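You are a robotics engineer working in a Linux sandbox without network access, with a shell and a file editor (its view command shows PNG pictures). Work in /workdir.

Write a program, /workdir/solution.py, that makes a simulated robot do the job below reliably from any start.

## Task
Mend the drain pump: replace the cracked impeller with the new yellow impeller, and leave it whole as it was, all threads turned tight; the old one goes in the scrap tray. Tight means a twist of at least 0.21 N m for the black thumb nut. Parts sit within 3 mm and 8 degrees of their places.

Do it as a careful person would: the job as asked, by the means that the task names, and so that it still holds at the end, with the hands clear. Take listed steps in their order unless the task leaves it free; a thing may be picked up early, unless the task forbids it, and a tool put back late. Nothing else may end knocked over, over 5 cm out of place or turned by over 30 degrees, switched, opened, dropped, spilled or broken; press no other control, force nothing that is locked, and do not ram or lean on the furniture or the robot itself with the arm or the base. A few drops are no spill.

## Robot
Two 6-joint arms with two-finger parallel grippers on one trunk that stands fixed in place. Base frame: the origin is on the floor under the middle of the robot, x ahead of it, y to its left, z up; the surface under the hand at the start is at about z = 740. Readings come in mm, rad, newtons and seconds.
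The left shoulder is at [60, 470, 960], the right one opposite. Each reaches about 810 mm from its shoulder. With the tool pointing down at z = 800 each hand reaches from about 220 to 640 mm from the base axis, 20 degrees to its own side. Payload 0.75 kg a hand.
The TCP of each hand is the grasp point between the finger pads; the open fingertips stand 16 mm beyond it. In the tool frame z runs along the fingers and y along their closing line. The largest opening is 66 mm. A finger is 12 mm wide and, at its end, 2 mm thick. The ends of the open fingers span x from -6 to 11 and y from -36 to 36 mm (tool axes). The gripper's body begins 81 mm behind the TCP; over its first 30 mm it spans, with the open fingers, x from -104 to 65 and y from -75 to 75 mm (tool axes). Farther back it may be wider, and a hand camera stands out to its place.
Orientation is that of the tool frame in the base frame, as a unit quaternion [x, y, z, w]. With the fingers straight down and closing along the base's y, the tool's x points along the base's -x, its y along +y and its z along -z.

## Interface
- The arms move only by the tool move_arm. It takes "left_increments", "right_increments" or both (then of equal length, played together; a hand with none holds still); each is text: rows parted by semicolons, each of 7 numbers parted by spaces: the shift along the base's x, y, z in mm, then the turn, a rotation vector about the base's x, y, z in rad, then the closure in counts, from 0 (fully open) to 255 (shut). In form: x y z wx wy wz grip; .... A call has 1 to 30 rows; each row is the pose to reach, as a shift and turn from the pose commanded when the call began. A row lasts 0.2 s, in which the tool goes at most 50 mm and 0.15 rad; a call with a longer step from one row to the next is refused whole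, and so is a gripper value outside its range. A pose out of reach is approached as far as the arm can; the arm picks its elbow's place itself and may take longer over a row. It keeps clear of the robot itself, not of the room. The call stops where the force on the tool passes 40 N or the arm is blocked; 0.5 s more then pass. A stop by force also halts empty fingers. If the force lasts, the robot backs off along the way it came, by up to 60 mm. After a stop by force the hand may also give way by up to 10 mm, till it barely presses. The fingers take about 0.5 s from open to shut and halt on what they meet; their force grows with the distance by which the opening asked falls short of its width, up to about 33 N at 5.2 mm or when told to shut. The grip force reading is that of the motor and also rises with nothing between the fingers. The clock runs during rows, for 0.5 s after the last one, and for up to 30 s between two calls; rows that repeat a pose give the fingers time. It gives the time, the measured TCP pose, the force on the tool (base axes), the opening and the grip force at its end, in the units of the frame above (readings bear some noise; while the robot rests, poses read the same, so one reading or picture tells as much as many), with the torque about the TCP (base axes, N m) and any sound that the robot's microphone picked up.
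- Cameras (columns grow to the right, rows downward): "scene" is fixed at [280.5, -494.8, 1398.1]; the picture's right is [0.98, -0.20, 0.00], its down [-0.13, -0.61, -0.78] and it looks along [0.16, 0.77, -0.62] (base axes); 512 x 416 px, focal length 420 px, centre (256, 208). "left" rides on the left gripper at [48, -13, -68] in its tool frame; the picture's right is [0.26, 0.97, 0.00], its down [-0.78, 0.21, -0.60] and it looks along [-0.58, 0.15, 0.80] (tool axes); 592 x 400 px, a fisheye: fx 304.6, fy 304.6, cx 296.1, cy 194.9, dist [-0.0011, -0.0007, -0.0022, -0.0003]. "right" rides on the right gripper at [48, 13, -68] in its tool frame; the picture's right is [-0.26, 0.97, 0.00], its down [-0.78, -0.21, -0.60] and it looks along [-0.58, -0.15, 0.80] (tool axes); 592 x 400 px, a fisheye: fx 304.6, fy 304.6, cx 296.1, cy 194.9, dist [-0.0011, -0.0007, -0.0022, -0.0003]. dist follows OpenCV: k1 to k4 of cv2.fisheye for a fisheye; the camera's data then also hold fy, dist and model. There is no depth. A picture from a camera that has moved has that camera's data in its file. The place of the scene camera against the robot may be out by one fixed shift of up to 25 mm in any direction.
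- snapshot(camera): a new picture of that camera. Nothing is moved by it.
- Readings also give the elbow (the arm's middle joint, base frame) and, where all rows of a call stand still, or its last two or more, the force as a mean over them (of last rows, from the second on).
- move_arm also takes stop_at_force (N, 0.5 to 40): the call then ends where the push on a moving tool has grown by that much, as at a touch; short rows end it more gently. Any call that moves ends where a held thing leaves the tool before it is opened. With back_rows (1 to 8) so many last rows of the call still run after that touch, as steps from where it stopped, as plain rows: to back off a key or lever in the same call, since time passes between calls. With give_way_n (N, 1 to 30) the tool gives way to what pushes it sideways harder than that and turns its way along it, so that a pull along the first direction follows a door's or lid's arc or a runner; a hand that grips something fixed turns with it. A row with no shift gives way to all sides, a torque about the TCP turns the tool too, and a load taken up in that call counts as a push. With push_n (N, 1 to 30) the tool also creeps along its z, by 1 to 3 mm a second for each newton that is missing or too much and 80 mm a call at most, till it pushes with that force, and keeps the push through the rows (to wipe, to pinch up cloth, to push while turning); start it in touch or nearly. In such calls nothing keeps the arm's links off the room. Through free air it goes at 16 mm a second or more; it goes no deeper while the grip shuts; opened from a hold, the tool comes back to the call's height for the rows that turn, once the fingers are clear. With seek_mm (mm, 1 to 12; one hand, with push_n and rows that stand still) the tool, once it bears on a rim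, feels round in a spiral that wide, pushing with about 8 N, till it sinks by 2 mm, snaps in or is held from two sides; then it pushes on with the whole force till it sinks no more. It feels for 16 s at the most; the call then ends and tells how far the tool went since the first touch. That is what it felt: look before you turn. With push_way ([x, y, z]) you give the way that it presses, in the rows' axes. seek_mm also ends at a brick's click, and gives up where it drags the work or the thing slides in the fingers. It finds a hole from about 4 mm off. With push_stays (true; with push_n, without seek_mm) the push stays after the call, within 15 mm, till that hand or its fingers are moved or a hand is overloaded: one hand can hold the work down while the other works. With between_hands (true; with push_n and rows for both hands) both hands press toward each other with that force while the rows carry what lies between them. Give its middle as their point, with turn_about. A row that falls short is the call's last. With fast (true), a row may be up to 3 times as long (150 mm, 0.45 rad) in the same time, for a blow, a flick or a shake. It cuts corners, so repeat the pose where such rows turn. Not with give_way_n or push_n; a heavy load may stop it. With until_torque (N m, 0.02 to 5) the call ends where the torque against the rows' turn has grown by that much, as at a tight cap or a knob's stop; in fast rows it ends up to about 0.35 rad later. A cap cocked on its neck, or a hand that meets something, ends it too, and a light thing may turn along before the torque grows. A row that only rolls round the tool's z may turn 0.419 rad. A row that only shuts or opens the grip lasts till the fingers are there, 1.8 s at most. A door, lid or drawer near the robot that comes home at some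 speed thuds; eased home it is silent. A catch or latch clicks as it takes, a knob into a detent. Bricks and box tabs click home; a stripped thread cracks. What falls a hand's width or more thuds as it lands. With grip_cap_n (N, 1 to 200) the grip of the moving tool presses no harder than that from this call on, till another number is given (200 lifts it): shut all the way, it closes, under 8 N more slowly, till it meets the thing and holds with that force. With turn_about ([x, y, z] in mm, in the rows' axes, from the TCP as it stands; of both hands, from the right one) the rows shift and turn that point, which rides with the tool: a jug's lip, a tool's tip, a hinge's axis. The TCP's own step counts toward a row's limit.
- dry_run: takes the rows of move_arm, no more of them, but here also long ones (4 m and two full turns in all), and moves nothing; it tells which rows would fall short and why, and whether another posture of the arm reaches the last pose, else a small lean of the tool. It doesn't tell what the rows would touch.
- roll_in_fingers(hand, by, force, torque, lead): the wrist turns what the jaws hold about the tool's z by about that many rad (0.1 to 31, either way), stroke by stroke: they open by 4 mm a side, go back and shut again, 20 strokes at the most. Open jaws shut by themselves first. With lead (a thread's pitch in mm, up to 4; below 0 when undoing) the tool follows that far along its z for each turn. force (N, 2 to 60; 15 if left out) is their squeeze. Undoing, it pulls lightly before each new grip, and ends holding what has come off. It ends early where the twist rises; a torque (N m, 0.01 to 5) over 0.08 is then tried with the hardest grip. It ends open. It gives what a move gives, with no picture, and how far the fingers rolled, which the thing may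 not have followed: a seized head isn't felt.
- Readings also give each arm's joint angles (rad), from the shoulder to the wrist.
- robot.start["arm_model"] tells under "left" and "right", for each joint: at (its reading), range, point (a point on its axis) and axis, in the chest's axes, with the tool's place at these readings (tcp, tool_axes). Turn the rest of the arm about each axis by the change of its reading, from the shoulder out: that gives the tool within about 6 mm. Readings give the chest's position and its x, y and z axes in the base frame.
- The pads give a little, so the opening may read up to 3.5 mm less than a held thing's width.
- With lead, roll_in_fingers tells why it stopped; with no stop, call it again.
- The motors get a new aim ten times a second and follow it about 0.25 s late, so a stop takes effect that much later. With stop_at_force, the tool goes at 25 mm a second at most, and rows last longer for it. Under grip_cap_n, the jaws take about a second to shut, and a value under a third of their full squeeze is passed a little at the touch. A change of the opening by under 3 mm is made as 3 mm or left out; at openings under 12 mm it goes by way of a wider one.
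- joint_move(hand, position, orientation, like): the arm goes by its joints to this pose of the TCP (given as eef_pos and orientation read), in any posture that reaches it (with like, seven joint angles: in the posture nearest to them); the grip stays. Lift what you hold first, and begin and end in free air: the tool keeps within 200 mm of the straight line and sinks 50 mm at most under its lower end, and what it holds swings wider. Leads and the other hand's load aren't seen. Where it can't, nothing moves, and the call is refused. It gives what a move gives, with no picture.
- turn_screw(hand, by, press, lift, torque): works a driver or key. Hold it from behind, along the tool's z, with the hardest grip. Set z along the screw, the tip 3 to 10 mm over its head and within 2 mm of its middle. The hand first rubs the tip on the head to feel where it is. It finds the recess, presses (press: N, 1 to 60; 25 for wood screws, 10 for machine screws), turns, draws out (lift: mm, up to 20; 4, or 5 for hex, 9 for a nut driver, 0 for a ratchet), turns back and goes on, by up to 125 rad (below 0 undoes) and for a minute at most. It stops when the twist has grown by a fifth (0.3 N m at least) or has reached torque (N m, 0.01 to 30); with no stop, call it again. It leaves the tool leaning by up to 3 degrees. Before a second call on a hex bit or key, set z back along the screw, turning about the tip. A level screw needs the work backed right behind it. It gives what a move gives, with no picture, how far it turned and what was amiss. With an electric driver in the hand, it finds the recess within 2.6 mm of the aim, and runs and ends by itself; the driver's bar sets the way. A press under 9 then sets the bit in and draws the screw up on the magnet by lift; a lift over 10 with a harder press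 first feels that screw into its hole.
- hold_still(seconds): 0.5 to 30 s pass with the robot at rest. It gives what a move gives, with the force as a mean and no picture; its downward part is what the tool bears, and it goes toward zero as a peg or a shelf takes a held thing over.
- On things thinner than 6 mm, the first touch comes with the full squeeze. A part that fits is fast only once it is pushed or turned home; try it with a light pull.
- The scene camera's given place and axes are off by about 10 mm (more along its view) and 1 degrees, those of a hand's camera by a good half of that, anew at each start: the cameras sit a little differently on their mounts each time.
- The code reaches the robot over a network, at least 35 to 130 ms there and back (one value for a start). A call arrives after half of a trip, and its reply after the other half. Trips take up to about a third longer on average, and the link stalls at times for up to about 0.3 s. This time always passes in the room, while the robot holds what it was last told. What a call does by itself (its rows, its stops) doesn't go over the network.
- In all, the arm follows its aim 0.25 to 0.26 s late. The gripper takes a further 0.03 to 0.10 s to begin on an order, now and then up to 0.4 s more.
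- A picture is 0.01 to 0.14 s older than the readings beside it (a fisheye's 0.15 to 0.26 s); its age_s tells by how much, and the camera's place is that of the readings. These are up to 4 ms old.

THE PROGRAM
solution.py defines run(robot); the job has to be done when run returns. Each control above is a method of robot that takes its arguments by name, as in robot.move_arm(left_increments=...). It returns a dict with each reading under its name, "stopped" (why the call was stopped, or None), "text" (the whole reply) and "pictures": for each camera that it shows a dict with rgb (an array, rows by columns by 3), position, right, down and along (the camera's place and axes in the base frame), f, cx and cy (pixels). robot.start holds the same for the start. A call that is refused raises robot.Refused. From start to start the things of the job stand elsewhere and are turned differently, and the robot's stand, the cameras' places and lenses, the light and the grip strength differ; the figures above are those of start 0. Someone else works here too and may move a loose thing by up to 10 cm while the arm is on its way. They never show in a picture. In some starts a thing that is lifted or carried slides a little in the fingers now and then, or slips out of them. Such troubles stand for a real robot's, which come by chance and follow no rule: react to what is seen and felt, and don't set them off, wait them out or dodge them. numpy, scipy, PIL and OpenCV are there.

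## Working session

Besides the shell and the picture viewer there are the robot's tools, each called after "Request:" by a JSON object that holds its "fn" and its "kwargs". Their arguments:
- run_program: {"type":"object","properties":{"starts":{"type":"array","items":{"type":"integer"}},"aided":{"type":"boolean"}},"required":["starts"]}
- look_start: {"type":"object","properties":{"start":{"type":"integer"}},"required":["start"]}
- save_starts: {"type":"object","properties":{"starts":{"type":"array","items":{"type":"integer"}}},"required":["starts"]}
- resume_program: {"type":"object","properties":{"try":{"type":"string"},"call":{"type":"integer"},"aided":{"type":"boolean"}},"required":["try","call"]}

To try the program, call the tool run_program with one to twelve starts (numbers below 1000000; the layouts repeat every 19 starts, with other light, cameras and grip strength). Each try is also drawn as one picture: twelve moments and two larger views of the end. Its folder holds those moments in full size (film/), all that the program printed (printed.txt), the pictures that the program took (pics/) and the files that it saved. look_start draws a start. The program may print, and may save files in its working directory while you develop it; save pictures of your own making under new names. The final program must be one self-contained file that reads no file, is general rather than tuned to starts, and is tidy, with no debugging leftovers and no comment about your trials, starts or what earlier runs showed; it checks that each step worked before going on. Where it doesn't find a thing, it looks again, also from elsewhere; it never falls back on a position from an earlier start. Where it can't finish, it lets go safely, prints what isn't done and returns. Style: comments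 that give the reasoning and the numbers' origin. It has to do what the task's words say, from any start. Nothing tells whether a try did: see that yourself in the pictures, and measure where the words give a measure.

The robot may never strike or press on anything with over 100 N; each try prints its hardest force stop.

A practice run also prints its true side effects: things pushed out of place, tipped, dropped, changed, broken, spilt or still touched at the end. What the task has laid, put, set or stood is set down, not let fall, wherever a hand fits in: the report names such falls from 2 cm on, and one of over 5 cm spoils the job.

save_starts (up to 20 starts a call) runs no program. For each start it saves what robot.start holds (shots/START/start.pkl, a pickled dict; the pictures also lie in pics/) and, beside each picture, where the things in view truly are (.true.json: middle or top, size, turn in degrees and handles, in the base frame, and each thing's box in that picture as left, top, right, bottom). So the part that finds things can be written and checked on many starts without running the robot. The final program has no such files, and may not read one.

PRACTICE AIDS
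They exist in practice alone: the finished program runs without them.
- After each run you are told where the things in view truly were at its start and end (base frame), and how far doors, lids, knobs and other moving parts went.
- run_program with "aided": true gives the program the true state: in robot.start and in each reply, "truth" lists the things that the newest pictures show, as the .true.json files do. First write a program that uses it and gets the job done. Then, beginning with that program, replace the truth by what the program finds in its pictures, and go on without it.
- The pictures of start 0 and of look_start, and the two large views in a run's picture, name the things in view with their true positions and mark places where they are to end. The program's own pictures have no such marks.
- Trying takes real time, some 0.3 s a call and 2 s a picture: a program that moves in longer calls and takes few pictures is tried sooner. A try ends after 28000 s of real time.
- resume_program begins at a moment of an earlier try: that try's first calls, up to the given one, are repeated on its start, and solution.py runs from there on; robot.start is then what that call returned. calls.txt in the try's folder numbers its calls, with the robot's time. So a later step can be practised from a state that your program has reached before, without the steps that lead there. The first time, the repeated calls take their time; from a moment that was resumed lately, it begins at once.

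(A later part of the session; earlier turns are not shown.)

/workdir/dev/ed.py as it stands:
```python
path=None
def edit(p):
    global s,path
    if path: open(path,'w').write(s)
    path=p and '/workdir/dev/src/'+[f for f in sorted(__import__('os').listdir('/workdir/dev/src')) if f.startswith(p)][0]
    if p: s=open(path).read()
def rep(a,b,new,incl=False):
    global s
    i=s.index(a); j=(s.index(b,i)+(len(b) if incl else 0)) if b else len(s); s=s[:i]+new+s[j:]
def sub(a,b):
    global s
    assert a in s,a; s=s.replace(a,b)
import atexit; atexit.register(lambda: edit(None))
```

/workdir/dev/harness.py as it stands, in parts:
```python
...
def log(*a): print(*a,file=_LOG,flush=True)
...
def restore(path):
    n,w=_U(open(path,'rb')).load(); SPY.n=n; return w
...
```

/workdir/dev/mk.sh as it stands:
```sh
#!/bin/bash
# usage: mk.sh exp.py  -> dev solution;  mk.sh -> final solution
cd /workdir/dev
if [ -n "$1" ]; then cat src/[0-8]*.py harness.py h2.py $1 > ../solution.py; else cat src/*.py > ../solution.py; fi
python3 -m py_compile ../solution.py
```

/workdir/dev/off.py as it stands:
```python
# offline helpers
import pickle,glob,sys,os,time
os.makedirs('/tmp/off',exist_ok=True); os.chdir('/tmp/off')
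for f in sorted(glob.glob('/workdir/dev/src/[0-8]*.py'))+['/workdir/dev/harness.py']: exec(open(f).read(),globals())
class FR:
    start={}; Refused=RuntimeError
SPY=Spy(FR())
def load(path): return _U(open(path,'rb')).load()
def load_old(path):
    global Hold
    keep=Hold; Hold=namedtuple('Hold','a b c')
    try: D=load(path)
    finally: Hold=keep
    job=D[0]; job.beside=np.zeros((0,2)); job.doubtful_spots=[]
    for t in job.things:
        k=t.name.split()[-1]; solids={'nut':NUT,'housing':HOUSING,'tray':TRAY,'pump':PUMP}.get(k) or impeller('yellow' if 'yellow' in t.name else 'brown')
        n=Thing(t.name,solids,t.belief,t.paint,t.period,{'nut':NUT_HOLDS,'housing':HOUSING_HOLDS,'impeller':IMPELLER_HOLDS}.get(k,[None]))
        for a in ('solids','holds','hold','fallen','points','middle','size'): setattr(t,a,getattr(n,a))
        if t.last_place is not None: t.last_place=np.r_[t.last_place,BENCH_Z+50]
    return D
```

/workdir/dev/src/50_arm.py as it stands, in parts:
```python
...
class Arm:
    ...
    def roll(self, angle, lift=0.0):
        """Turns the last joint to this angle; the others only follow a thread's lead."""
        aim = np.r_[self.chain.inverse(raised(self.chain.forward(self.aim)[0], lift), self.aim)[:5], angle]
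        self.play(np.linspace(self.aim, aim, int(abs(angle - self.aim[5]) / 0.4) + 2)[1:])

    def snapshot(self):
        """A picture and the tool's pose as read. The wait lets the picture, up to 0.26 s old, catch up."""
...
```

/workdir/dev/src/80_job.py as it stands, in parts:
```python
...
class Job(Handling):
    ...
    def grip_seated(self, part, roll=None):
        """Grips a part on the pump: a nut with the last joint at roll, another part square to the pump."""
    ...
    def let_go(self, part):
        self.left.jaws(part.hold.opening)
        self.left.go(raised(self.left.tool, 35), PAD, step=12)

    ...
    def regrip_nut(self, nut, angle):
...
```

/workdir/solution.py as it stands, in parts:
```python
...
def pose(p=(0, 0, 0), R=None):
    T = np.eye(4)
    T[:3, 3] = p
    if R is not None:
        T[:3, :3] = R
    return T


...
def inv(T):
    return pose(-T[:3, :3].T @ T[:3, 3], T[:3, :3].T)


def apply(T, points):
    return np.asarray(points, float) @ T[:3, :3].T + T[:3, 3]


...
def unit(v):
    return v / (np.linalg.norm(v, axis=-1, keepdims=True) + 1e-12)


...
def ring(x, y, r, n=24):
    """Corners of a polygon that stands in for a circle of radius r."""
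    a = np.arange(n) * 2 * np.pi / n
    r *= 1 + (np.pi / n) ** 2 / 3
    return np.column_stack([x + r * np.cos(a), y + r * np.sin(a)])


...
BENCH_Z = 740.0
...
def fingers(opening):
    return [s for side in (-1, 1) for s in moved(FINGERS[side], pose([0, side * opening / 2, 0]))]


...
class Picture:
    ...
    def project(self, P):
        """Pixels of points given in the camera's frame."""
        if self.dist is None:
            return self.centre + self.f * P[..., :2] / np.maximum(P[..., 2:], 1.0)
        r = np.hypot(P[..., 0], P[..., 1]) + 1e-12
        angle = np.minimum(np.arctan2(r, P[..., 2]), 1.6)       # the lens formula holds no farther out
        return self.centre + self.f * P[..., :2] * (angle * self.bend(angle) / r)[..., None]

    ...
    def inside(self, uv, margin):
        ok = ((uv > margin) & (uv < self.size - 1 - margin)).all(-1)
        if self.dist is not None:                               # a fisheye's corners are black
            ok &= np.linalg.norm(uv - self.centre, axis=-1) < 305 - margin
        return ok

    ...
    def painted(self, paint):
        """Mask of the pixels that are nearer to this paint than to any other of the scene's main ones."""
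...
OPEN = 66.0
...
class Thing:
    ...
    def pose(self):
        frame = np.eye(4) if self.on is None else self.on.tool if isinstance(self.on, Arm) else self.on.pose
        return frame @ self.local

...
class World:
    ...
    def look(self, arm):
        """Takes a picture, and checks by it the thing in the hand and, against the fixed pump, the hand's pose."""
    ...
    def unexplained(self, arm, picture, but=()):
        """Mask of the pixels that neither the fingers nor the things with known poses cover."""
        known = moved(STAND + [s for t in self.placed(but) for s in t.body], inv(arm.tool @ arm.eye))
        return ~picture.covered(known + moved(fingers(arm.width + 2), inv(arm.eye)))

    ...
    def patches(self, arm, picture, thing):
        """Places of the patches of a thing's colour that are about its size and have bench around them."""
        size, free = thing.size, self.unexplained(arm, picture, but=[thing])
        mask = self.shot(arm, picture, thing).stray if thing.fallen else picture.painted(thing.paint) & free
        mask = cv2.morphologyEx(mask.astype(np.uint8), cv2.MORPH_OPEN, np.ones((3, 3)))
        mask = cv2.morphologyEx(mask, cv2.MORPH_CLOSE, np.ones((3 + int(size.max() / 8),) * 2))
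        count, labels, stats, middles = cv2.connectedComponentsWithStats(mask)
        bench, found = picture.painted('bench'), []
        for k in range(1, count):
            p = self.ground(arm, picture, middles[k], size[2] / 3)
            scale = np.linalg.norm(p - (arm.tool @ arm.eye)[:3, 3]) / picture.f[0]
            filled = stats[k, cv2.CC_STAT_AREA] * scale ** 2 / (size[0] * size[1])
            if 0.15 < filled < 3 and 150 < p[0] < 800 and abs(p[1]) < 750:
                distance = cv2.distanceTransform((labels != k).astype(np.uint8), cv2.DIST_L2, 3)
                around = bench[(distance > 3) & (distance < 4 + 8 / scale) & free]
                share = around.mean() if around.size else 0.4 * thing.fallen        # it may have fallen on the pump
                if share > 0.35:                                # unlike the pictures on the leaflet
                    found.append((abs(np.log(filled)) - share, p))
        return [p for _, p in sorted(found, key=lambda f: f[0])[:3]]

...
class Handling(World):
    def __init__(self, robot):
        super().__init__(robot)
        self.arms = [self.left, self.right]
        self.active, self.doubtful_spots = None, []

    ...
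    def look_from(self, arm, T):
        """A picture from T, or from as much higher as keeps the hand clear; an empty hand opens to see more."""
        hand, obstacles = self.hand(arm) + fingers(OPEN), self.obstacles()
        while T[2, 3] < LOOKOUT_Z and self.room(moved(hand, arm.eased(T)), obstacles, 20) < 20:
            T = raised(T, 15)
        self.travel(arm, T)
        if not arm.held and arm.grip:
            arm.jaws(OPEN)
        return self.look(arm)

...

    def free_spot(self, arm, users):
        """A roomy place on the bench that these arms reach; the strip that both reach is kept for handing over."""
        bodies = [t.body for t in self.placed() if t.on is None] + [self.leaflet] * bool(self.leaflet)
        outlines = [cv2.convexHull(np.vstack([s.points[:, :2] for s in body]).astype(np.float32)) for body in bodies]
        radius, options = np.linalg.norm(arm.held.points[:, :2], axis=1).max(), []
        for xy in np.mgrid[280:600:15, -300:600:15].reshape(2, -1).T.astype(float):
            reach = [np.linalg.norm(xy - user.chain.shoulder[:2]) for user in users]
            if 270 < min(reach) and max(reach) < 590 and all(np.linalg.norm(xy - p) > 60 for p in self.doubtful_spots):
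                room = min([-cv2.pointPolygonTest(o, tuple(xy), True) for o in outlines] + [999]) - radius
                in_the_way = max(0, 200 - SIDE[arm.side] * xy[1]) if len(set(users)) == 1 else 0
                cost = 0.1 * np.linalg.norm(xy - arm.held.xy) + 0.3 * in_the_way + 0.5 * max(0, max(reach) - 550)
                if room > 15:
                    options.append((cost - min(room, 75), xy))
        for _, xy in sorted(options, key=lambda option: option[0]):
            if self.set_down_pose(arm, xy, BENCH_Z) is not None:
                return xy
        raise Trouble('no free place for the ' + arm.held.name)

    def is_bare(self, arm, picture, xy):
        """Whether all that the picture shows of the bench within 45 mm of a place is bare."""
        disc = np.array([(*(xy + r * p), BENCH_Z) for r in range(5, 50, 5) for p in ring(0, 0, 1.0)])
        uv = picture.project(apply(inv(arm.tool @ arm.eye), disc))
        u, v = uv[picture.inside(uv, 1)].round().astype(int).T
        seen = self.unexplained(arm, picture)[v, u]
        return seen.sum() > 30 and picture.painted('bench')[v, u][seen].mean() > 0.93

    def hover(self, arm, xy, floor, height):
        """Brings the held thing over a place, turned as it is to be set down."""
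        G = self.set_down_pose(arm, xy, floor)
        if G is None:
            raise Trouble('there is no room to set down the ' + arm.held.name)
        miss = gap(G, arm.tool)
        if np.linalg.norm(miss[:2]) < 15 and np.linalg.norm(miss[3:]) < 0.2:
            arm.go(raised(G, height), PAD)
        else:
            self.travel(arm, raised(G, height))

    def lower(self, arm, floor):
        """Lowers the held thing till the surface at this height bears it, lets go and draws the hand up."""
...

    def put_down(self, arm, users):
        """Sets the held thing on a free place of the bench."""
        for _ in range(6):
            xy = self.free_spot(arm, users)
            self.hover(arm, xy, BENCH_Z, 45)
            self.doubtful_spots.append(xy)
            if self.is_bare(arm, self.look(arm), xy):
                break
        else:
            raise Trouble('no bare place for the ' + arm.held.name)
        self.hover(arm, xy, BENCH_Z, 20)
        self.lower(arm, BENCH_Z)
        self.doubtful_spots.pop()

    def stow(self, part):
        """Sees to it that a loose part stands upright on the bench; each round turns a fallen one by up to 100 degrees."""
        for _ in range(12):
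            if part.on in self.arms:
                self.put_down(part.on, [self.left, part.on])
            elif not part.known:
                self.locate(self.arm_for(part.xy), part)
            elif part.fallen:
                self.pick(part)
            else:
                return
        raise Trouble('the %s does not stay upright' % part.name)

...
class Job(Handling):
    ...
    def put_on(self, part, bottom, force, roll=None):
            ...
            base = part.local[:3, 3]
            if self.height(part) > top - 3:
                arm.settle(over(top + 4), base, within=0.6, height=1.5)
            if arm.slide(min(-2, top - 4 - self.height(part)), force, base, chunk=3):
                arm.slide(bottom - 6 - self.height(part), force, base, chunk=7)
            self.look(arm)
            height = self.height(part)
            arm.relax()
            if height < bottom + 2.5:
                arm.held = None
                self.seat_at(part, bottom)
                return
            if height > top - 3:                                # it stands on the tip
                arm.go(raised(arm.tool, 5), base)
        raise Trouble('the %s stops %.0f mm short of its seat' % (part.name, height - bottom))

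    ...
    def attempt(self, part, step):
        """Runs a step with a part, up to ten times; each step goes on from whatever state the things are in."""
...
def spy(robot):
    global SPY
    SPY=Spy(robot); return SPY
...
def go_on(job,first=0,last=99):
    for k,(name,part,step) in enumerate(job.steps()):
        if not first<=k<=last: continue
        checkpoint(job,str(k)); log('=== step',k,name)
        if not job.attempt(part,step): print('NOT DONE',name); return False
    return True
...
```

```bash
cd /workdir/runs/042_start1 && awk '/^> #186 .*inspect/{f=1} /^  #198/{f=0} f' log.txt | grep -E 'fit/|meas|gauge' | sed -E 's/ +/ /g' | cut -c1-120; awk '/^! #210/{f=1} f' log.txt | grep -E 'gauge|inspect|take_off|^!' | head -4 | cut -c1-200; python3 - <<'EOF'
from PIL import Image
import glob
fs=[sorted(glob.glob('fit/%04d*'%n))[-1] for n in range(187,199) if glob.glob('fit/%04d*'%n)][-2:]
print(fs)
W=Image.new('RGB',(1300,600))
for k,f in enumerate(fs): W.paste(Image.open(f).crop((270,0,920,600)),(650*k,0))
W.save('/tmp/m.png')
EOF
```

```text
 fit/0189_071 share 0.99 n 303 surprise 0.9
 meas pump change [ 0.01 -0.07 0.01] [ 0.02 -0.08 0. ] at [539.45 185.67 740.06] [ 0.09 -0.27 -1.68]
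 fit/0189_072 share 0.98 n 44 surprise 0.2
 meas second thumb nut change [ 0. -0.02 0.21] [-0.01 0. -0. ] at [525.34 131.86 853.64] [ 0.09 -0.26 -1.68]
> #189 (3) gauge second thumb nut -> 5.7
 fit/0194_073 share 0.94 n 252 surprise 1.5
 meas pump change [-0.21 0.55 0.2 ] [-0.15 0.03 0.04] at [539.42 185.69 740.06] [ 0.09 -0.27 -1.68]
 fit/0197_074 share 0.89 n 284 surprise 1.1
 meas pump change [-0.18 0.19 0.14] [-0.11 0. -0.01] at [539.36 185.62 740.06] [ 0.08 -0.27 -1.69]
! #210 386s in take_off second thumb nut: stopped in row 6 (left hand): the held thing left the tool; the commanded pose is now the measured one
> #217 (4) gauge second thumb nut ->  5.6
> #230 (13) take_off second thumb nut ->  
! #258 460s in slide 49.0 36.0 : the pump housing slipped out of the fingers
['fit/0194_073.jpg', 'fit/0197_074.jpg']
```

View /tmp/m.png

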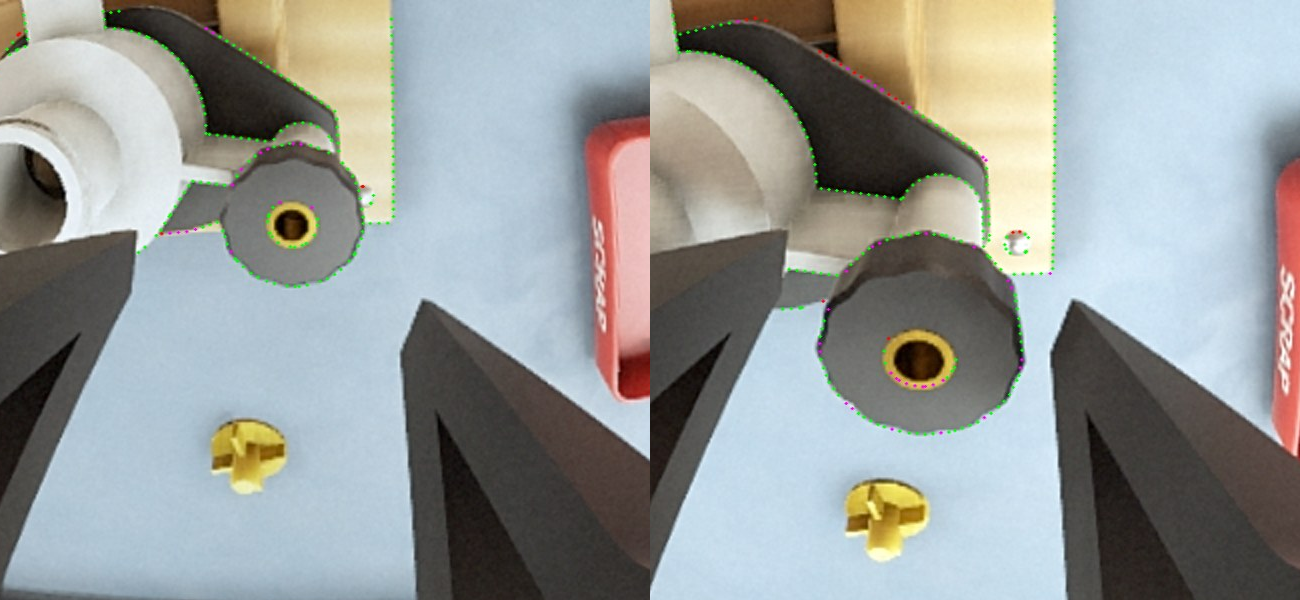

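```bash
cd /workdir/dev && python3 - <<'EOF'
exec(open('ed.py').read())
edit('70')
sub('''        """A picture from T, or from as much higher as keeps the hand clear; an empty hand opens to see more."""
        hand, obstacles = self.hand(arm) + fingers(OPEN), self.obstacles()
''','''        """A picture from T, or from as near to it as is within easy reach and clear; an empty hand opens to see more."""
        hand, obstacles = self.hand(arm) + fingers(OPEN), self.obstacles()
        out = (T[:3, 3] - arm.chain.shoulder) * [1, 1, 0]
        T = pose(unit(out) * np.clip(np.linalg.norm(out), 220, 655) - out) @ T
''')
rep('''    def is_bare(self''','''    def hover(self''','''    def clutter(self, arm, picture, xy):
        """The share of the bench within 45 mm of a place on which the picture shows something unknown."""
        disc = np.array([(*(xy + r * p), BENCH_Z) for r in range(5, 50, 5) for p in ring(0, 0, 1.0)])
        uv = picture.project(apply(inv(arm.tool @ arm.eye), disc))
        u, v = uv[picture.inside(uv, 1)].round().astype(int).T
        seen = self.unexplained(arm, picture)[v, u]
        return (seen & ~picture.painted('bench')[v, u]).sum() / max(seen.sum(), 60)

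''')
rep('''    def put_down(self''','''    def stow(self''','''    def put_down(self, arm, users):
        """Sets the held thing on a free place of the bench that also looks bare, or on the barest of five."""
        tried = {}
        while len(tried) < 5 and min(tried.values(), default=1) > 0.07:
            xy = self.free_spot(arm, users, [*tried, *self.bad_spots])
            self.hover(arm, xy, BENCH_Z, 45)
            tried[tuple(xy)] = self.clutter(arm, self.look(arm), xy)
        xy = np.array(min(tried, key=tried.get))
        self.hover(arm, xy, BENCH_Z, 20)
        self.bad_spots.append(xy)                               # unless it comes down well
        self.lower(arm, BENCH_Z)
        self.bad_spots.pop()

''')
sub("def free_spot(self, arm, users):","def free_spot(self, arm, users, avoid):")
sub("for p in self.doubtful_spots):","for p in avoid):")
sub("self.active, self.doubtful_spots = None, []","self.active, self.bad_spots = None, []")
edit('80')
sub("            if height < bottom + 2.5:\n","            if height < bottom + 4:                             # from straight above the height is unsure by 3 mm\n")
edit('60')
sub("if 0.15 < filled < 3 and 150 < p[0] < 800","if 0.15 < filled < 3 and 180 < p[0] < 800")
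EOF
sed -i 's/job.doubtful_spots=\[\]/job.bad_spots=[]/' off.py
cat > e12.py <<'EOF'
def run(robot):
    robot=spy(robot); job=Job(robot)
    ok=go_on(job)
    if not ok: job.attempt(None,job.release)
    job.attempt(None,job.withdraw); print('done' if ok else 'FAILED',SPY.n)
EOF
./mk.sh && python3 -c "import ast;ast.parse(open('/workdir/solution.py').read())" && wc ../solution.py
```

```text
 1877 11789 94374 ../solution.py
```

Request:
{"fn": "run_program", "kwargs": {"starts": [100,101,102,103,104,105]}}

```text
start 100: the program ran to its end; ended at 762 s after 528 calls; force stops 0; side effects: none; picture: runs/043_start100/film.png
truly, at the start (base frame, mm): yellow impeller middle [311.0, 147.0, 754.0], turned -126.0 degrees; pump housing middle [506.0, 150.0, 846.0], turned -90.0 degrees; black thumb nut middle [478.0, 204.0, 856.0], turned -90.0 degrees; black thumb nut middle [478.0, 96.0, 856.0], turned -90.0 degrees; drain scrap top [395.0, -93.0, 744.0], turned -87.0 degrees; scrap tray middle [395.0, -93.0, 755.0], turned -87.0 degrees; pump leaflet middle [718.0, -48.0, 873.0], turned -79.0 degrees
truly, at the end (base frame, mm): pump housing middle [507.0, 150.0, 846.0], turned -90.0 degrees; black thumb nut middle [478.0, 204.0, 856.0], turned 160.0 degrees; black thumb nut middle [478.0, 96.0, 856.0], turned 139.0 degrees; cracked impeller middle [394.0, -94.0, 758.0], turned -87.0 degrees; drain scrap top [395.0, -93.0, 744.0], turned -87.0 degrees; scrap tray middle [395.0, -93.0, 755.0], turned -87.0 degrees
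The pump is mended.

start 101: the program ran to its end; ended at 764 s after 531 calls; force stops 0; side effects: none; picture: runs/043_start101/film.png
truly, at the start (base frame, mm): yellow impeller middle [405.0, 190.0, 754.0], turned -60.0 degrees; pump housing middle [556.0, 200.0, 846.0], turned -90.0 degrees; black thumb nut middle [528.0, 254.0, 856.0], turned -90.0 degrees; black thumb nut middle [528.0, 146.0, 856.0], turned -90.0 degrees; drain scrap top [594.0, -168.0, 744.0], turned -88.0 degrees; scrap tray middle [594.0, -168.0, 755.0], turned -88.0 degrees
truly, at the end (base frame, mm): pump housing middle [556.0, 200.0, 846.0], turned -90.0 degrees; black thumb nut middle [528.0, 254.0, 856.0], turned -174.0 degrees; black thumb nut middle [528.0, 146.0, 856.0], turned 179.0 degrees; cracked impeller middle [596.0, -168.0, 758.0], turned -150.0 degrees; drain scrap top [594.0, -168.0, 744.0], turned -88.0 degrees; scrap tray middle [594.0, -168.0, 755.0], turned -88.0 degrees
The pump is mended.

start 102: the program ran to its end; ended at 816 s after 554 calls; force stops 0; side effects: none; picture: runs/043_start102/film.png
truly, at the start (base frame, mm): yellow impeller middle [557.0, -29.0, 754.0], turned 6.0 degrees; pump housing middle [506.0, 200.0, 846.0], turned -90.0 degrees; black thumb nut middle [478.0, 254.0, 856.0], turned -90.0 degrees; black thumb nut middle [478.0, 146.0, 856.0], turned -90.0 degrees; drain scrap top [433.0, -166.0, 744.0], turned -87.0 degrees; scrap tray middle [433.0, -166.0, 755.0], turned -87.0 degrees
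truly, at the end (base frame, mm): pump housing middle [506.0, 200.0, 846.0], turned -90.0 degrees; black thumb nut middle [478.0, 254.0, 856.0], turned -178.0 degrees; black thumb nut middle [478.0, 146.0, 856.0], turned 171.0 degrees; cracked impeller middle [434.0, -163.0, 758.0], turned -142.0 degrees; drain scrap top [433.0, -166.0, 744.0], turned -87.0 degrees; scrap tray middle [433.0, -166.0, 755.0], turned -87.0 degrees
The pump is mended.

start 103: the program ran to its end; ended at 884 s after 602 calls; force stops 0; side effects: none; picture: runs/043_start103/film.png
truly, at the start (base frame, mm): yellow impeller middle [292.0, 54.0, 754.0], turned 42.0 degrees; pump housing middle [506.0, 150.0, 846.0], turned -90.0 degrees; black thumb nut middle [478.0, 204.0, 856.0], turned -90.0 degrees; black thumb nut middle [478.0, 96.0, 856.0], turned -90.0 degrees; drain scrap top [494.0, -108.0, 744.0], turned -87.0 degrees; scrap tray middle [494.0, -108.0, 755.0], turned -87.0 degrees; pump leaflet middle [699.0, 53.0, 873.0], turned -84.0 degrees
truly, at the end (base frame, mm): pump housing middle [506.0, 150.0, 846.0], turned -91.0 degrees; black thumb nut middle [478.0, 204.0, 856.0], turned -171.0 degrees; black thumb nut middle [478.0, 96.0, 856.0], turned -29.0 degrees; cracked impeller middle [493.0, -110.0, 758.0], turned -140.0 degrees; drain scrap top [494.0, -108.0, 744.0], turned -87.0 degrees; scrap tray middle [494.0, -108.0, 755.0], turned -87.0 degrees
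Trouble: the second thumb nut has slid in the fingers
The pump is mended.

start 104: the program ran to its end; ended at 788 s after 555 calls; force stops 0; side effects: none; picture: runs/043_start104/film.png
truly, at the start (base frame, mm): yellow impeller middle [521.0, -39.0, 754.0], turned -153.0 degrees; pump housing middle [506.0, 150.0, 846.0], turned -90.0 degrees; black thumb nut middle [478.0, 204.0, 856.0], turned -90.0 degrees; black thumb nut middle [478.0, 96.0, 856.0], turned -90.0 degrees; drain scrap top [464.0, -204.0, 744.0], turned -64.0 degrees; scrap tray middle [464.0, -204.0, 755.0], turned -64.0 degrees
truly, at the end (base frame, mm): pump housing middle [507.0, 150.0, 846.0], turned -90.0 degrees; black thumb nut middle [478.0, 204.0, 856.0], turned -162.0 degrees; black thumb nut middle [478.0, 96.0, 856.0], turned -178.0 degrees; cracked impeller middle [465.0, -204.0, 758.0], turned -147.0 degrees; drain scrap top [464.0, -204.0, 744.0], turned -64.0 degrees; scrap tray middle [464.0, -204.0, 755.0], turned -64.0 degrees
The pump is mended.

start 105: the program ran to its end; ended at 830 s after 595 calls; force stops 1, the hardest at 42 N; side effects: none; picture: runs/043_start105/film.png
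truly, at the start (base frame, mm): yellow impeller middle [656.0, 159.0, 754.0], turned -164.0 degrees; pump housing middle [556.0, 200.0, 846.0], turned -90.0 degrees; black thumb nut middle [528.0, 254.0, 856.0], turned -90.0 degrees; black thumb nut middle [528.0, 146.0, 856.0], turned -90.0 degrees; drain scrap top [540.0, -131.0, 744.0], turned -105.0 degrees; scrap tray middle [540.0, -131.0, 755.0], turned -105.0 degrees
truly, at the end (base frame, mm): pump housing middle [556.0, 201.0, 846.0], turned -90.0 degrees; black thumb nut middle [528.0, 254.0, 856.0], turned -166.0 degrees; black thumb nut middle [528.0, 146.0, 856.0], turned 165.0 degrees; cracked impeller middle [542.0, -129.0, 758.0], turned -128.0 degrees; drain scrap top [539.0, -131.0, 744.0], turned -105.0 degrees; scrap tray middle [539.0, -131.0, 755.0], turned -105.0 degrees
The pump is mended.
```

```bash
cd /workdir/dev && python3 - <<'EOF'
import glob,re,numpy as np
ends=[];free=[]
for f in sorted(glob.glob('/workdir/runs/0[34]*_start*/log.txt')):
    seq=[];on=False
    for l in open(f):
        if l.startswith('=== step'): on=int(l.split()[2])>=8; seq=[]
        m=re.match(r'  turn (\S+) tz (\S+) w (\S+) h (\S+)',l)
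        if m and on: seq.append(tuple(map(float,m.groups())))
        if on and 'gauge' in l and seq and seq[-1][1]>0.3:
            ends.append((f.split('/')[3],[s[1] for s in seq[-8:]],seq[-1][3],len(seq))); free+=[s[1] for s in seq[:-12]]; seq=[]
print(len(ends),'free',np.percentile(free,[0,1,50,99,100]))
print('last',np.percentile([e[1][-1] for e in ends],[0,5,50,95,100]),'second last',np.percentile([e[1][-2] for e in ends],[0,5,50,95,100]))
for e in sorted(ends,key=lambda e:e[1][-2])[:4]+sorted(ends,key=lambda e:-e[1][-1])[:3]: print(e)
EOF
cat > e18.py <<'EOF'
def run(robot):
    robot=spy(robot); job=Job(robot)
    ok=go_on(job); arm=job.left
    for nut in job.nuts:
        job.grip_seated(nut,0.0); out=[]
        for k in range(12):
            arm.roll(arm.aim[5]-0.03); out.append((round(arm.q[5],3),round(arm.torque[2],2)))
        arm.roll(arm.q[5]); q0=out[0][0]; print('tighter',' '.join('%.0f/%.2f'%((q0-q)*1000,t) for q,t in out))
        job.let_go(nut); job.grip_seated(nut,0.0); out=[]
        for k in range(14):
            arm.roll(arm.aim[5]+0.04); out.append((round(arm.q[5],3),round(arm.torque[2],2)))
        q0=out[0][0]; print('looser',' '.join('%.0f/%.2f'%((q-q0)*1000,t) for q,t in out))
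        job.let_go(nut)
EOF
sed -i 's/for k in range(12):/for k in range(0 if nut is job.nuts[0] else 12):/; s/arm.roll(arm.q\[5\]); q0=out\[0\]\[0\]; print/arm.roll(arm.q[5]); q0=out and out[0][0]; print/' e18.py; ./mk.sh e18.py
```

```text
46 free [0.02   0.0462 0.1    0.16   0.18  ]
last [0.44 0.44 0.47 0.51 0.53] second last [0.12 0.35 0.41 0.44 0.44]
('035_start13', [0.12, 0.22, 0.29, 0.26, 0.31, 0.38, 0.12, 0.45], 0.0, 33)
('042_start22', [0.35, 0.39, 0.44, 0.36, 0.35, 0.24, 0.32, 0.49], 0.0, 68)
('040_start11', [0.28, 0.3, 0.37, 0.37, 0.3, 0.35, 0.35, 0.48], 0.0, 37)
('040_start7', [0.19, 0.21, 0.28, 0.31, 0.32, 0.35, 0.35, 0.46], 0.0, 35)
('041_start12', [0.13, 0.07, 0.14, 0.27, 0.37, 0.36, 0.42, 0.53], 0.0, 61)
('035_start13', [0.08, 0.08, 0.21, 0.26, 0.33, 0.36, 0.42, 0.52], 0.0, 31)
('036_start0', [0.25, 0.29, 0.31, 0.4, 0.41, 0.45, 0.44, 0.51], 0.0, 32)
```

Request:
{"fn": "run_program", "kwargs": {"starts": [40,41], "aided": true}}

```text
start 40: the program ran to its end; ended at 900 s after 640 calls; force stops 0; side effects: none; picture: runs/044_start40/film.png
truly, at the start (base frame, mm): yellow impeller middle [619.0, 124.0, 754.0], turned -129.0 degrees; pump housing middle [506.0, 200.0, 846.0], turned -90.0 degrees; black thumb nut middle [478.0, 254.0, 856.0], turned -90.0 degrees; black thumb nut middle [478.0, 146.0, 856.0], turned -90.0 degrees; drain scrap top [460.0, -163.0, 744.0], turned -117.0 degrees; scrap tray middle [460.0, -163.0, 755.0], turned -117.0 degrees
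truly, at the end (base frame, mm): pump housing middle [507.0, 200.0, 846.0], turned -90.0 degrees; black thumb nut middle [478.0, 254.0, 857.0], turned -134.0 degrees; black thumb nut middle [478.0, 146.0, 856.0], turned -171.0 degrees; cracked impeller middle [461.0, -165.0, 758.0], turned 171.0 degrees; drain scrap top [460.0, -163.0, 744.0], turned -117.0 degrees; pump leaflet middle [820.0, 160.0, 873.0], turned -88.0 degrees; scrap tray middle [460.0, -163.0, 755.0], turned -117.0 degrees
tighter 
looser 0/-0.27 48/-0.25 86/-0.20 125/-0.23 167/-0.22 208/-0.18 247/-0.18 287/-0.17 327/-0.15 368/-0.12 410/-0.13 451/-0.15 491/-0.11 532/-0.15
tighter 0/0.47 29/0.48 59/0.48 89/0.43 124/0.44 156/0.40 184/0.18 206/0.30 244/0.28 270/0.29 302/0.41 331/0.32
looser 0/-0.39 43/-0.28 83/-0.30 120/-0.35 157/-0.41 196/-0.39 241/-0.35 282/-0.36 324/-0.32 365/-0.30 404/-0.28 444/-0.24 485/-0.18 524/-0.18

start 41: the program ran to its end; ended at 875 s after 599 calls; force stops 0; side effects: none; picture: runs/044_start41/film.png
truly, at the start (base frame, mm): yellow impeller middle [355.0, 121.0, 754.0], turned 161.0 degrees; pump housing middle [506.0, 150.0, 846.0], turned -90.0 degrees; black thumb nut middle [478.0, 204.0, 856.0], turned -90.0 degrees; black thumb nut middle [478.0, 96.0, 856.0], turned -90.0 degrees; drain scrap top [402.0, -120.0, 744.0], turned 48.0 degrees; scrap tray middle [402.0, -120.0, 755.0], turned 48.0 degrees; pump leaflet middle [761.0, 166.0, 873.0], turned -80.0 degrees
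truly, at the end (base frame, mm): pump housing middle [506.0, 150.0, 846.0], turned -90.0 degrees; black thumb nut middle [478.0, 204.0, 857.0], turned -141.0 degrees; black thumb nut middle [478.0, 96.0, 856.0], turned -175.0 degrees; cracked impeller middle [403.0, -121.0, 758.0], turned -136.0 degrees; drain scrap top [402.0, -120.0, 744.0], turned 48.0 degrees; scrap tray middle [402.0, -120.0, 755.0], turned 48.0 degrees; pump leaflet middle [761.0, 166.0, 873.0], turned -80.0 degrees
tighter 
looser 0/-0.25 41/-0.21 85/-0.19 122/-0.17 167/-0.16 206/-0.15 248/-0.13 291/-0.10 329/-0.10 367/-0.10 401/-0.11 449/-0.13 487/-0.09 526/-0.10
tighter 0/0.44 31/0.43 60/0.44 95/0.38 125/0.39 151/0.37 184/0.32 213/0.32 244/0.31 274/0.40 301/0.49 324/0.48
looser 0/-0.40 44/-0.38 88/-0.23 119/-0.32 158/-0.34 197/-0.38 238/-0.34 284/-0.35 320/-0.34 364/-0.30 405/-0.30 442/-0.20 489/-0.18 527/-0.20
```

```bash
cd /workdir/dev && cat > e19.py <<'EOF'
def run(robot):
    robot=spy(robot); job=Job(robot)
    ok=go_on(job,0,1); arm=job.left
    def yaw(nut):
        arm.snapshot(); return min((t for t in SPY.truth if 'nut' in t['name']),key=lambda t:np.linalg.norm(np.array(t['centre'])[:2]-nut.xy))['yaw']
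    def series(nut,step,n,tag):
        out=[]
        for k in range(n):
            arm.roll(arm.aim[5]+step); t=arm.torque[2]; out.append('%d/%.2f'%(yaw(nut),t))
        print(tag,' '.join(out))
    for nut in job.nuts:
        job.grip_seated(nut,0.0)
        if nut is job.nuts[0]:
            series(nut,0.05,12,'undo'); series(nut,-0.05,22,'do'); arm.roll(arm.q[5]); job.regrip_nut(nut,0.0); series(nut,0.05,16,'undo')
        else: series(nut,-0.04,12,'more')
        arm.roll(arm.q[5]); job.let_go(nut)
EOF
./mk.sh e19.py
```

```text
(no output)
```

Request:
{"fn": "run_program", "kwargs": {"starts": [40,41,42], "aided": true}}

```text
start 40: the program ran to its end; ended at 222 s after 266 calls; force stops 0; side effects: none; picture: runs/045_start40/film.png
truly, at the start (base frame, mm): yellow impeller middle [619.0, 124.0, 754.0], turned -129.0 degrees; pump housing middle [506.0, 200.0, 846.0], turned -90.0 degrees; black thumb nut middle [478.0, 254.0, 856.0], turned -90.0 degrees; black thumb nut middle [478.0, 146.0, 856.0], turned -90.0 degrees; drain scrap top [460.0, -163.0, 744.0], turned -117.0 degrees; scrap tray middle [460.0, -163.0, 755.0], turned -117.0 degrees
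truly, at the end (base frame, mm): yellow impeller middle [619.0, 124.0, 754.0], turned -129.0 degrees; pump housing middle [506.0, 200.0, 846.0], turned -90.0 degrees; black thumb nut middle [478.0, 254.0, 857.0], turned -57.0 degrees; black thumb nut middle [478.0, 146.0, 856.0], turned -105.0 degrees; cracked impeller middle [490.0, 200.0, 836.0], turned -90.0 degrees; drain scrap top [460.0, -163.0, 744.0], turned -117.0 degrees; pump leaflet middle [820.0, 160.0, 873.0], turned -88.0 degrees; scrap tray middle [460.0, -163.0, 755.0], turned -117.0 degrees
undo -88/-0.26 -85/-0.25 -82/-0.27 -79/-0.26 -76/-0.20 -73/-0.18 -71/-0.15 -68/-0.15 -65/-0.10 -62/-0.13 -59/-0.12 -56/-0.10
do -59/0.08 -62/0.04 -64/0.08 -67/0.08 -70/0.14 -73/0.18 -76/0.16 -79/0.22 -82/0.22 -84/0.26 -87/0.30 -89/0.39 -92/0.39 -95/0.44 -98/0.53 -99/0.50 -100/0.45 -100/0.44 -100/0.15 -100/0.31 -100/0.35 -100/0.41
undo -100/-0.44 -98/-0.42 -95/-0.44 -92/-0.41 -89/-0.35 -86/-0.24 -83/-0.25 -81/-0.22 -78/-0.21 -75/-0.16 -72/-0.18 -69/-0.05 -66/-0.12 -63/-0.11 -60/-0.09 -57/-0.05
more -90/0.28 -90/0.30 -91/0.31 -93/0.41 -94/0.40 -96/0.45 -98/0.45 -99/0.43 -100/0.46 -102/0.52 -103/0.52 -105/0.56

start 41: the program ran to its end; ended at 235 s after 267 calls; force stops 0; side effects: none; picture: runs/045_start41/film.png
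truly, at the start (base frame, mm): yellow impeller middle [355.0, 121.0, 754.0], turned 161.0 degrees; pump housing middle [506.0, 150.0, 846.0], turned -90.0 degrees; black thumb nut middle [478.0, 204.0, 856.0], turned -90.0 degrees; black thumb nut middle [478.0, 96.0, 856.0], turned -90.0 degrees; drain scrap top [402.0, -120.0, 744.0], turned 48.0 degrees; scrap tray middle [402.0, -120.0, 755.0], turned 48.0 degrees; pump leaflet middle [761.0, 166.0, 873.0], turned -80.0 degrees
truly, at the end (base frame, mm): yellow impeller middle [355.0, 121.0, 754.0], turned 161.0 degrees; pump housing middle [506.0, 150.0, 846.0], turned -90.0 degrees; black thumb nut middle [478.0, 204.0, 857.0], turned -65.0 degrees; black thumb nut middle [478.0, 96.0, 856.0], turned -108.0 degrees; cracked impeller middle [490.0, 150.0, 836.0], turned -90.0 degrees; drain scrap top [402.0, -120.0, 744.0], turned 48.0 degrees; scrap tray middle [402.0, -120.0, 755.0], turned 48.0 degrees; pump leaflet middle [761.0, 166.0, 873.0], turned -80.0 degrees
undo -88/-0.29 -85/-0.26 -82/-0.22 -79/-0.18 -76/-0.11 -74/-0.14 -71/-0.11 -68/-0.09 -65/-0.13 -62/-0.08 -59/-0.11 -56/-0.09
do -58/0.10 -61/0.12 -64/0.15 -66/0.16 -70/0.12 -72/0.16 -75/0.19 -78/0.16 -81/0.24 -84/0.23 -86/0.28 -89/0.31 -91/0.38 -93/0.41 -94/0.37 -94/0.32 -94/0.24 -94/0.44 -96/0.49 -98/0.54 -100/0.58 -102/0.55
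undo -102/-0.23 -102/-0.27 -102/-0.43 -99/-0.46 -97/-0.42 -94/-0.38 -91/-0.30 -88/-0.30 -85/-0.26 -82/-0.21 -79/-0.20 -76/-0.14 -74/-0.19 -71/-0.16 -68/-0.12 -65/-0.09
more -91/0.32 -92/0.34 -94/0.40 -95/0.44 -97/0.44 -99/0.45 -100/0.48 -102/0.49 -103/0.56 -105/0.64 -106/0.59 -108/0.60

start 42: the program ran to its end; ended at 228 s after 266 calls; force stops 0; side effects: none; picture: runs/045_start42/film.png
truly, at the start (base frame, mm): yellow impeller middle [367.0, 51.0, 754.0], turned 63.0 degrees; pump housing middle [506.0, 200.0, 846.0], turned -90.0 degrees; black thumb nut middle [478.0, 254.0, 856.0], turned -90.0 degrees; black thumb nut middle [478.0, 146.0, 856.0], turned -90.0 degrees; drain scrap top [428.0, -159.0, 744.0], turned -90.0 degrees; scrap tray middle [428.0, -159.0, 755.0], turned -90.0 degrees
truly, at the end (base frame, mm): yellow impeller middle [367.0, 51.0, 754.0], turned 63.0 degrees; pump housing middle [506.0, 200.0, 846.0], turned -90.0 degrees; black thumb nut middle [478.0, 254.0, 857.0], turned -61.0 degrees; black thumb nut middle [478.0, 146.0, 856.0], turned -107.0 degrees; cracked impeller middle [490.0, 200.0, 836.0], turned -90.0 degrees; drain scrap top [428.0, -159.0, 744.0], turned -90.0 degrees; pump leaflet middle [802.0, 220.0, 873.0], turned -77.0 degrees; scrap tray middle [428.0, -159.0, 755.0], turned -90.0 degrees
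undo -88/-0.32 -85/-0.29 -82/-0.28 -80/-0.20 -76/-0.20 -74/-0.16 -71/-0.11 -68/-0.14 -65/-0.12 -62/-0.15 -60/-0.13 -57/-0.13
do -59/0.08 -62/0.14 -65/0.11 -68/0.11 -70/0.16 -73/0.18 -76/0.21 -79/0.24 -82/0.26 -84/0.31 -87/0.35 -90/0.37 -93/0.38 -95/0.50 -98/0.50 -98/0.49 -98/0.45 -99/0.39 -99/0.41 -99/0.23 -99/0.35 -99/0.47
undo -99/-0.33 -99/-0.36 -98/-0.51 -95/-0.46 -93/-0.39 -90/-0.38 -87/-0.25 -84/-0.24 -81/-0.20 -78/-0.21 -75/-0.19 -72/-0.22 -69/-0.15 -67/-0.14 -64/-0.12 -61/-0.12
more -90/0.10 -90/0.31 -91/0.39 -93/0.38 -94/0.44 -96/0.46 -98/0.49 -100/0.52 -101/0.53 -103/0.56 -105/0.64 -107/0.64
```

```bash
cd /workdir/dev && grep 'checkpoint 8' ../runs/044_start4[01]/log.txt; for s in 40 41; do awk '/=== step 8/{f=1} /=== step 9/{f=0} f' ../runs/044_start$s/log.txt | grep '^  turn' | tail -14 | awk '{printf "%s/%s ",$2,$4}'; echo; done
cat > e20.py <<'EOF'
def run(robot):
    robot=spy(robot); job=restore('/workdir/runs/044_start41/ck_8.pkl'); arm=job.left
    def yaw(nut):
        arm.snapshot(); return min((t for t in SPY.truth if 'nut' in t['name']),key=lambda t:np.linalg.norm(np.array(t['centre'])[:2]-nut.xy))['yaw']
    out=[]; tn=Job.turn_nut
    def t(self,nut,angle):
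        tn(self,nut,angle); tz=arm.torque.copy()
        if tz[2]>0.16: out.append('%d/%.2f'%(yaw(nut),tz[2])); arm.torque=tz
    Job.turn_nut=t
    for k,nut in enumerate(job.nuts):
        go_on(job,8+k,8+k); print('do',' '.join(out),'| after',[yaw(n) for n in job.nuts]); out.clear()
    for nut in job.nuts:
        job.grip_seated(nut,0.0); out=['%d'%yaw(nut)]
        for k in range(12):
            arm.roll(arm.aim[5]+0.05); tz=arm.torque[2]; out.append('%d/%.2f'%(yaw(nut),tz))
        print('undo',' '.join(out)); job.let_go(nut)
EOF
./mk.sh e20.py
```

```text
../runs/044_start40/log.txt:== checkpoint 8 call 356 t 537.5
../runs/044_start41/log.txt:== checkpoint 8 call 330 t 517.6
1.18/0.15 1.00/0.13 0.82/0.11 0.64/0.17 0.46/0.14 0.28/0.09 0.10/0.14 -0.08/0.07 -0.26/0.07 -0.44/0.16 -0.62/0.33 -0.67/0.37 -0.72/0.43 -0.77/0.53 
1.04/0.13 0.86/0.11 0.68/0.12 0.50/0.16 0.32/0.16 0.14/0.15 -0.04/0.14 -0.22/0.14 -0.40/0.22 -0.45/0.27 -0.50/0.32 -0.55/0.36 -0.60/0.40 -0.65/0.48 
```

```bash
cd /workdir/dev && cat e20.py && ls /workdir/runs | tail -5 && tail -20 /workdir/runs/044_start41/calls.txt && cat mk.sh
```

```text
def run(robot):
    robot=spy(robot); job=restore('/workdir/runs/044_start41/ck_8.pkl'); arm=job.left
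    def yaw(nut):
        arm.snapshot(); return min((t for t in SPY.truth if 'nut' in t['name']),key=lambda t:np.linalg.norm(np.array(t['centre'])[:2]-nut.xy))['yaw']
    out=[]; tn=Job.turn_nut
    def t(self,nut,angle):
        tn(self,nut,angle); tz=arm.torque.copy()
        if tz[2]>0.16: out.append('%d/%.2f'%(yaw(nut),tz[2])); arm.torque=tz
    Job.turn_nut=t
    for k,nut in enumerate(job.nuts):
        go_on(job,8+k,8+k); print('do',' '.join(out),'| after',[yaw(n) for n in job.nuts]); out.clear()
    for nut in job.nuts:
        job.grip_seated(nut,0.0); out=['%d'%yaw(nut)]
        for k in range(12):
            arm.roll(arm.aim[5]+0.05); tz=arm.torque[2]; out.append('%d/%.2f'%(yaw(nut),tz))
        print('undo',' '.join(out)); job.let_go(nut)
044_start40
044_start41
045_start40
045_start41
045_start42
580 857.6 s snapshot
581 858.8 s move_arm
582 859.9 s move_arm
583 861.0 s move_arm
584 861.9 s move_arm
585 862.7 s move_arm
586 863.5 s move_arm
587 864.4 s move_arm
588 865.3 s move_arm
589 866.1 s move_arm
590 867.0 s move_arm
591 867.8 s move_arm
592 868.7 s move_arm
593 869.5 s move_arm
594 870.3 s move_arm
595 871.2 s move_arm
596 872.0 s move_arm
597 872.9 s move_arm
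598 874.0 s move_arm
599 875.2 s move_arm
#!/bin/bash
# usage: mk.sh exp.py  -> dev solution;  mk.sh -> final solution
cd /workdir/dev
if [ -n "$1" ]; then cat src/[0-8]*.py harness.py h2.py $1 > ../solution.py; else cat src/*.py > ../solution.py; fi
python3 -m py_compile ../solution.py
```

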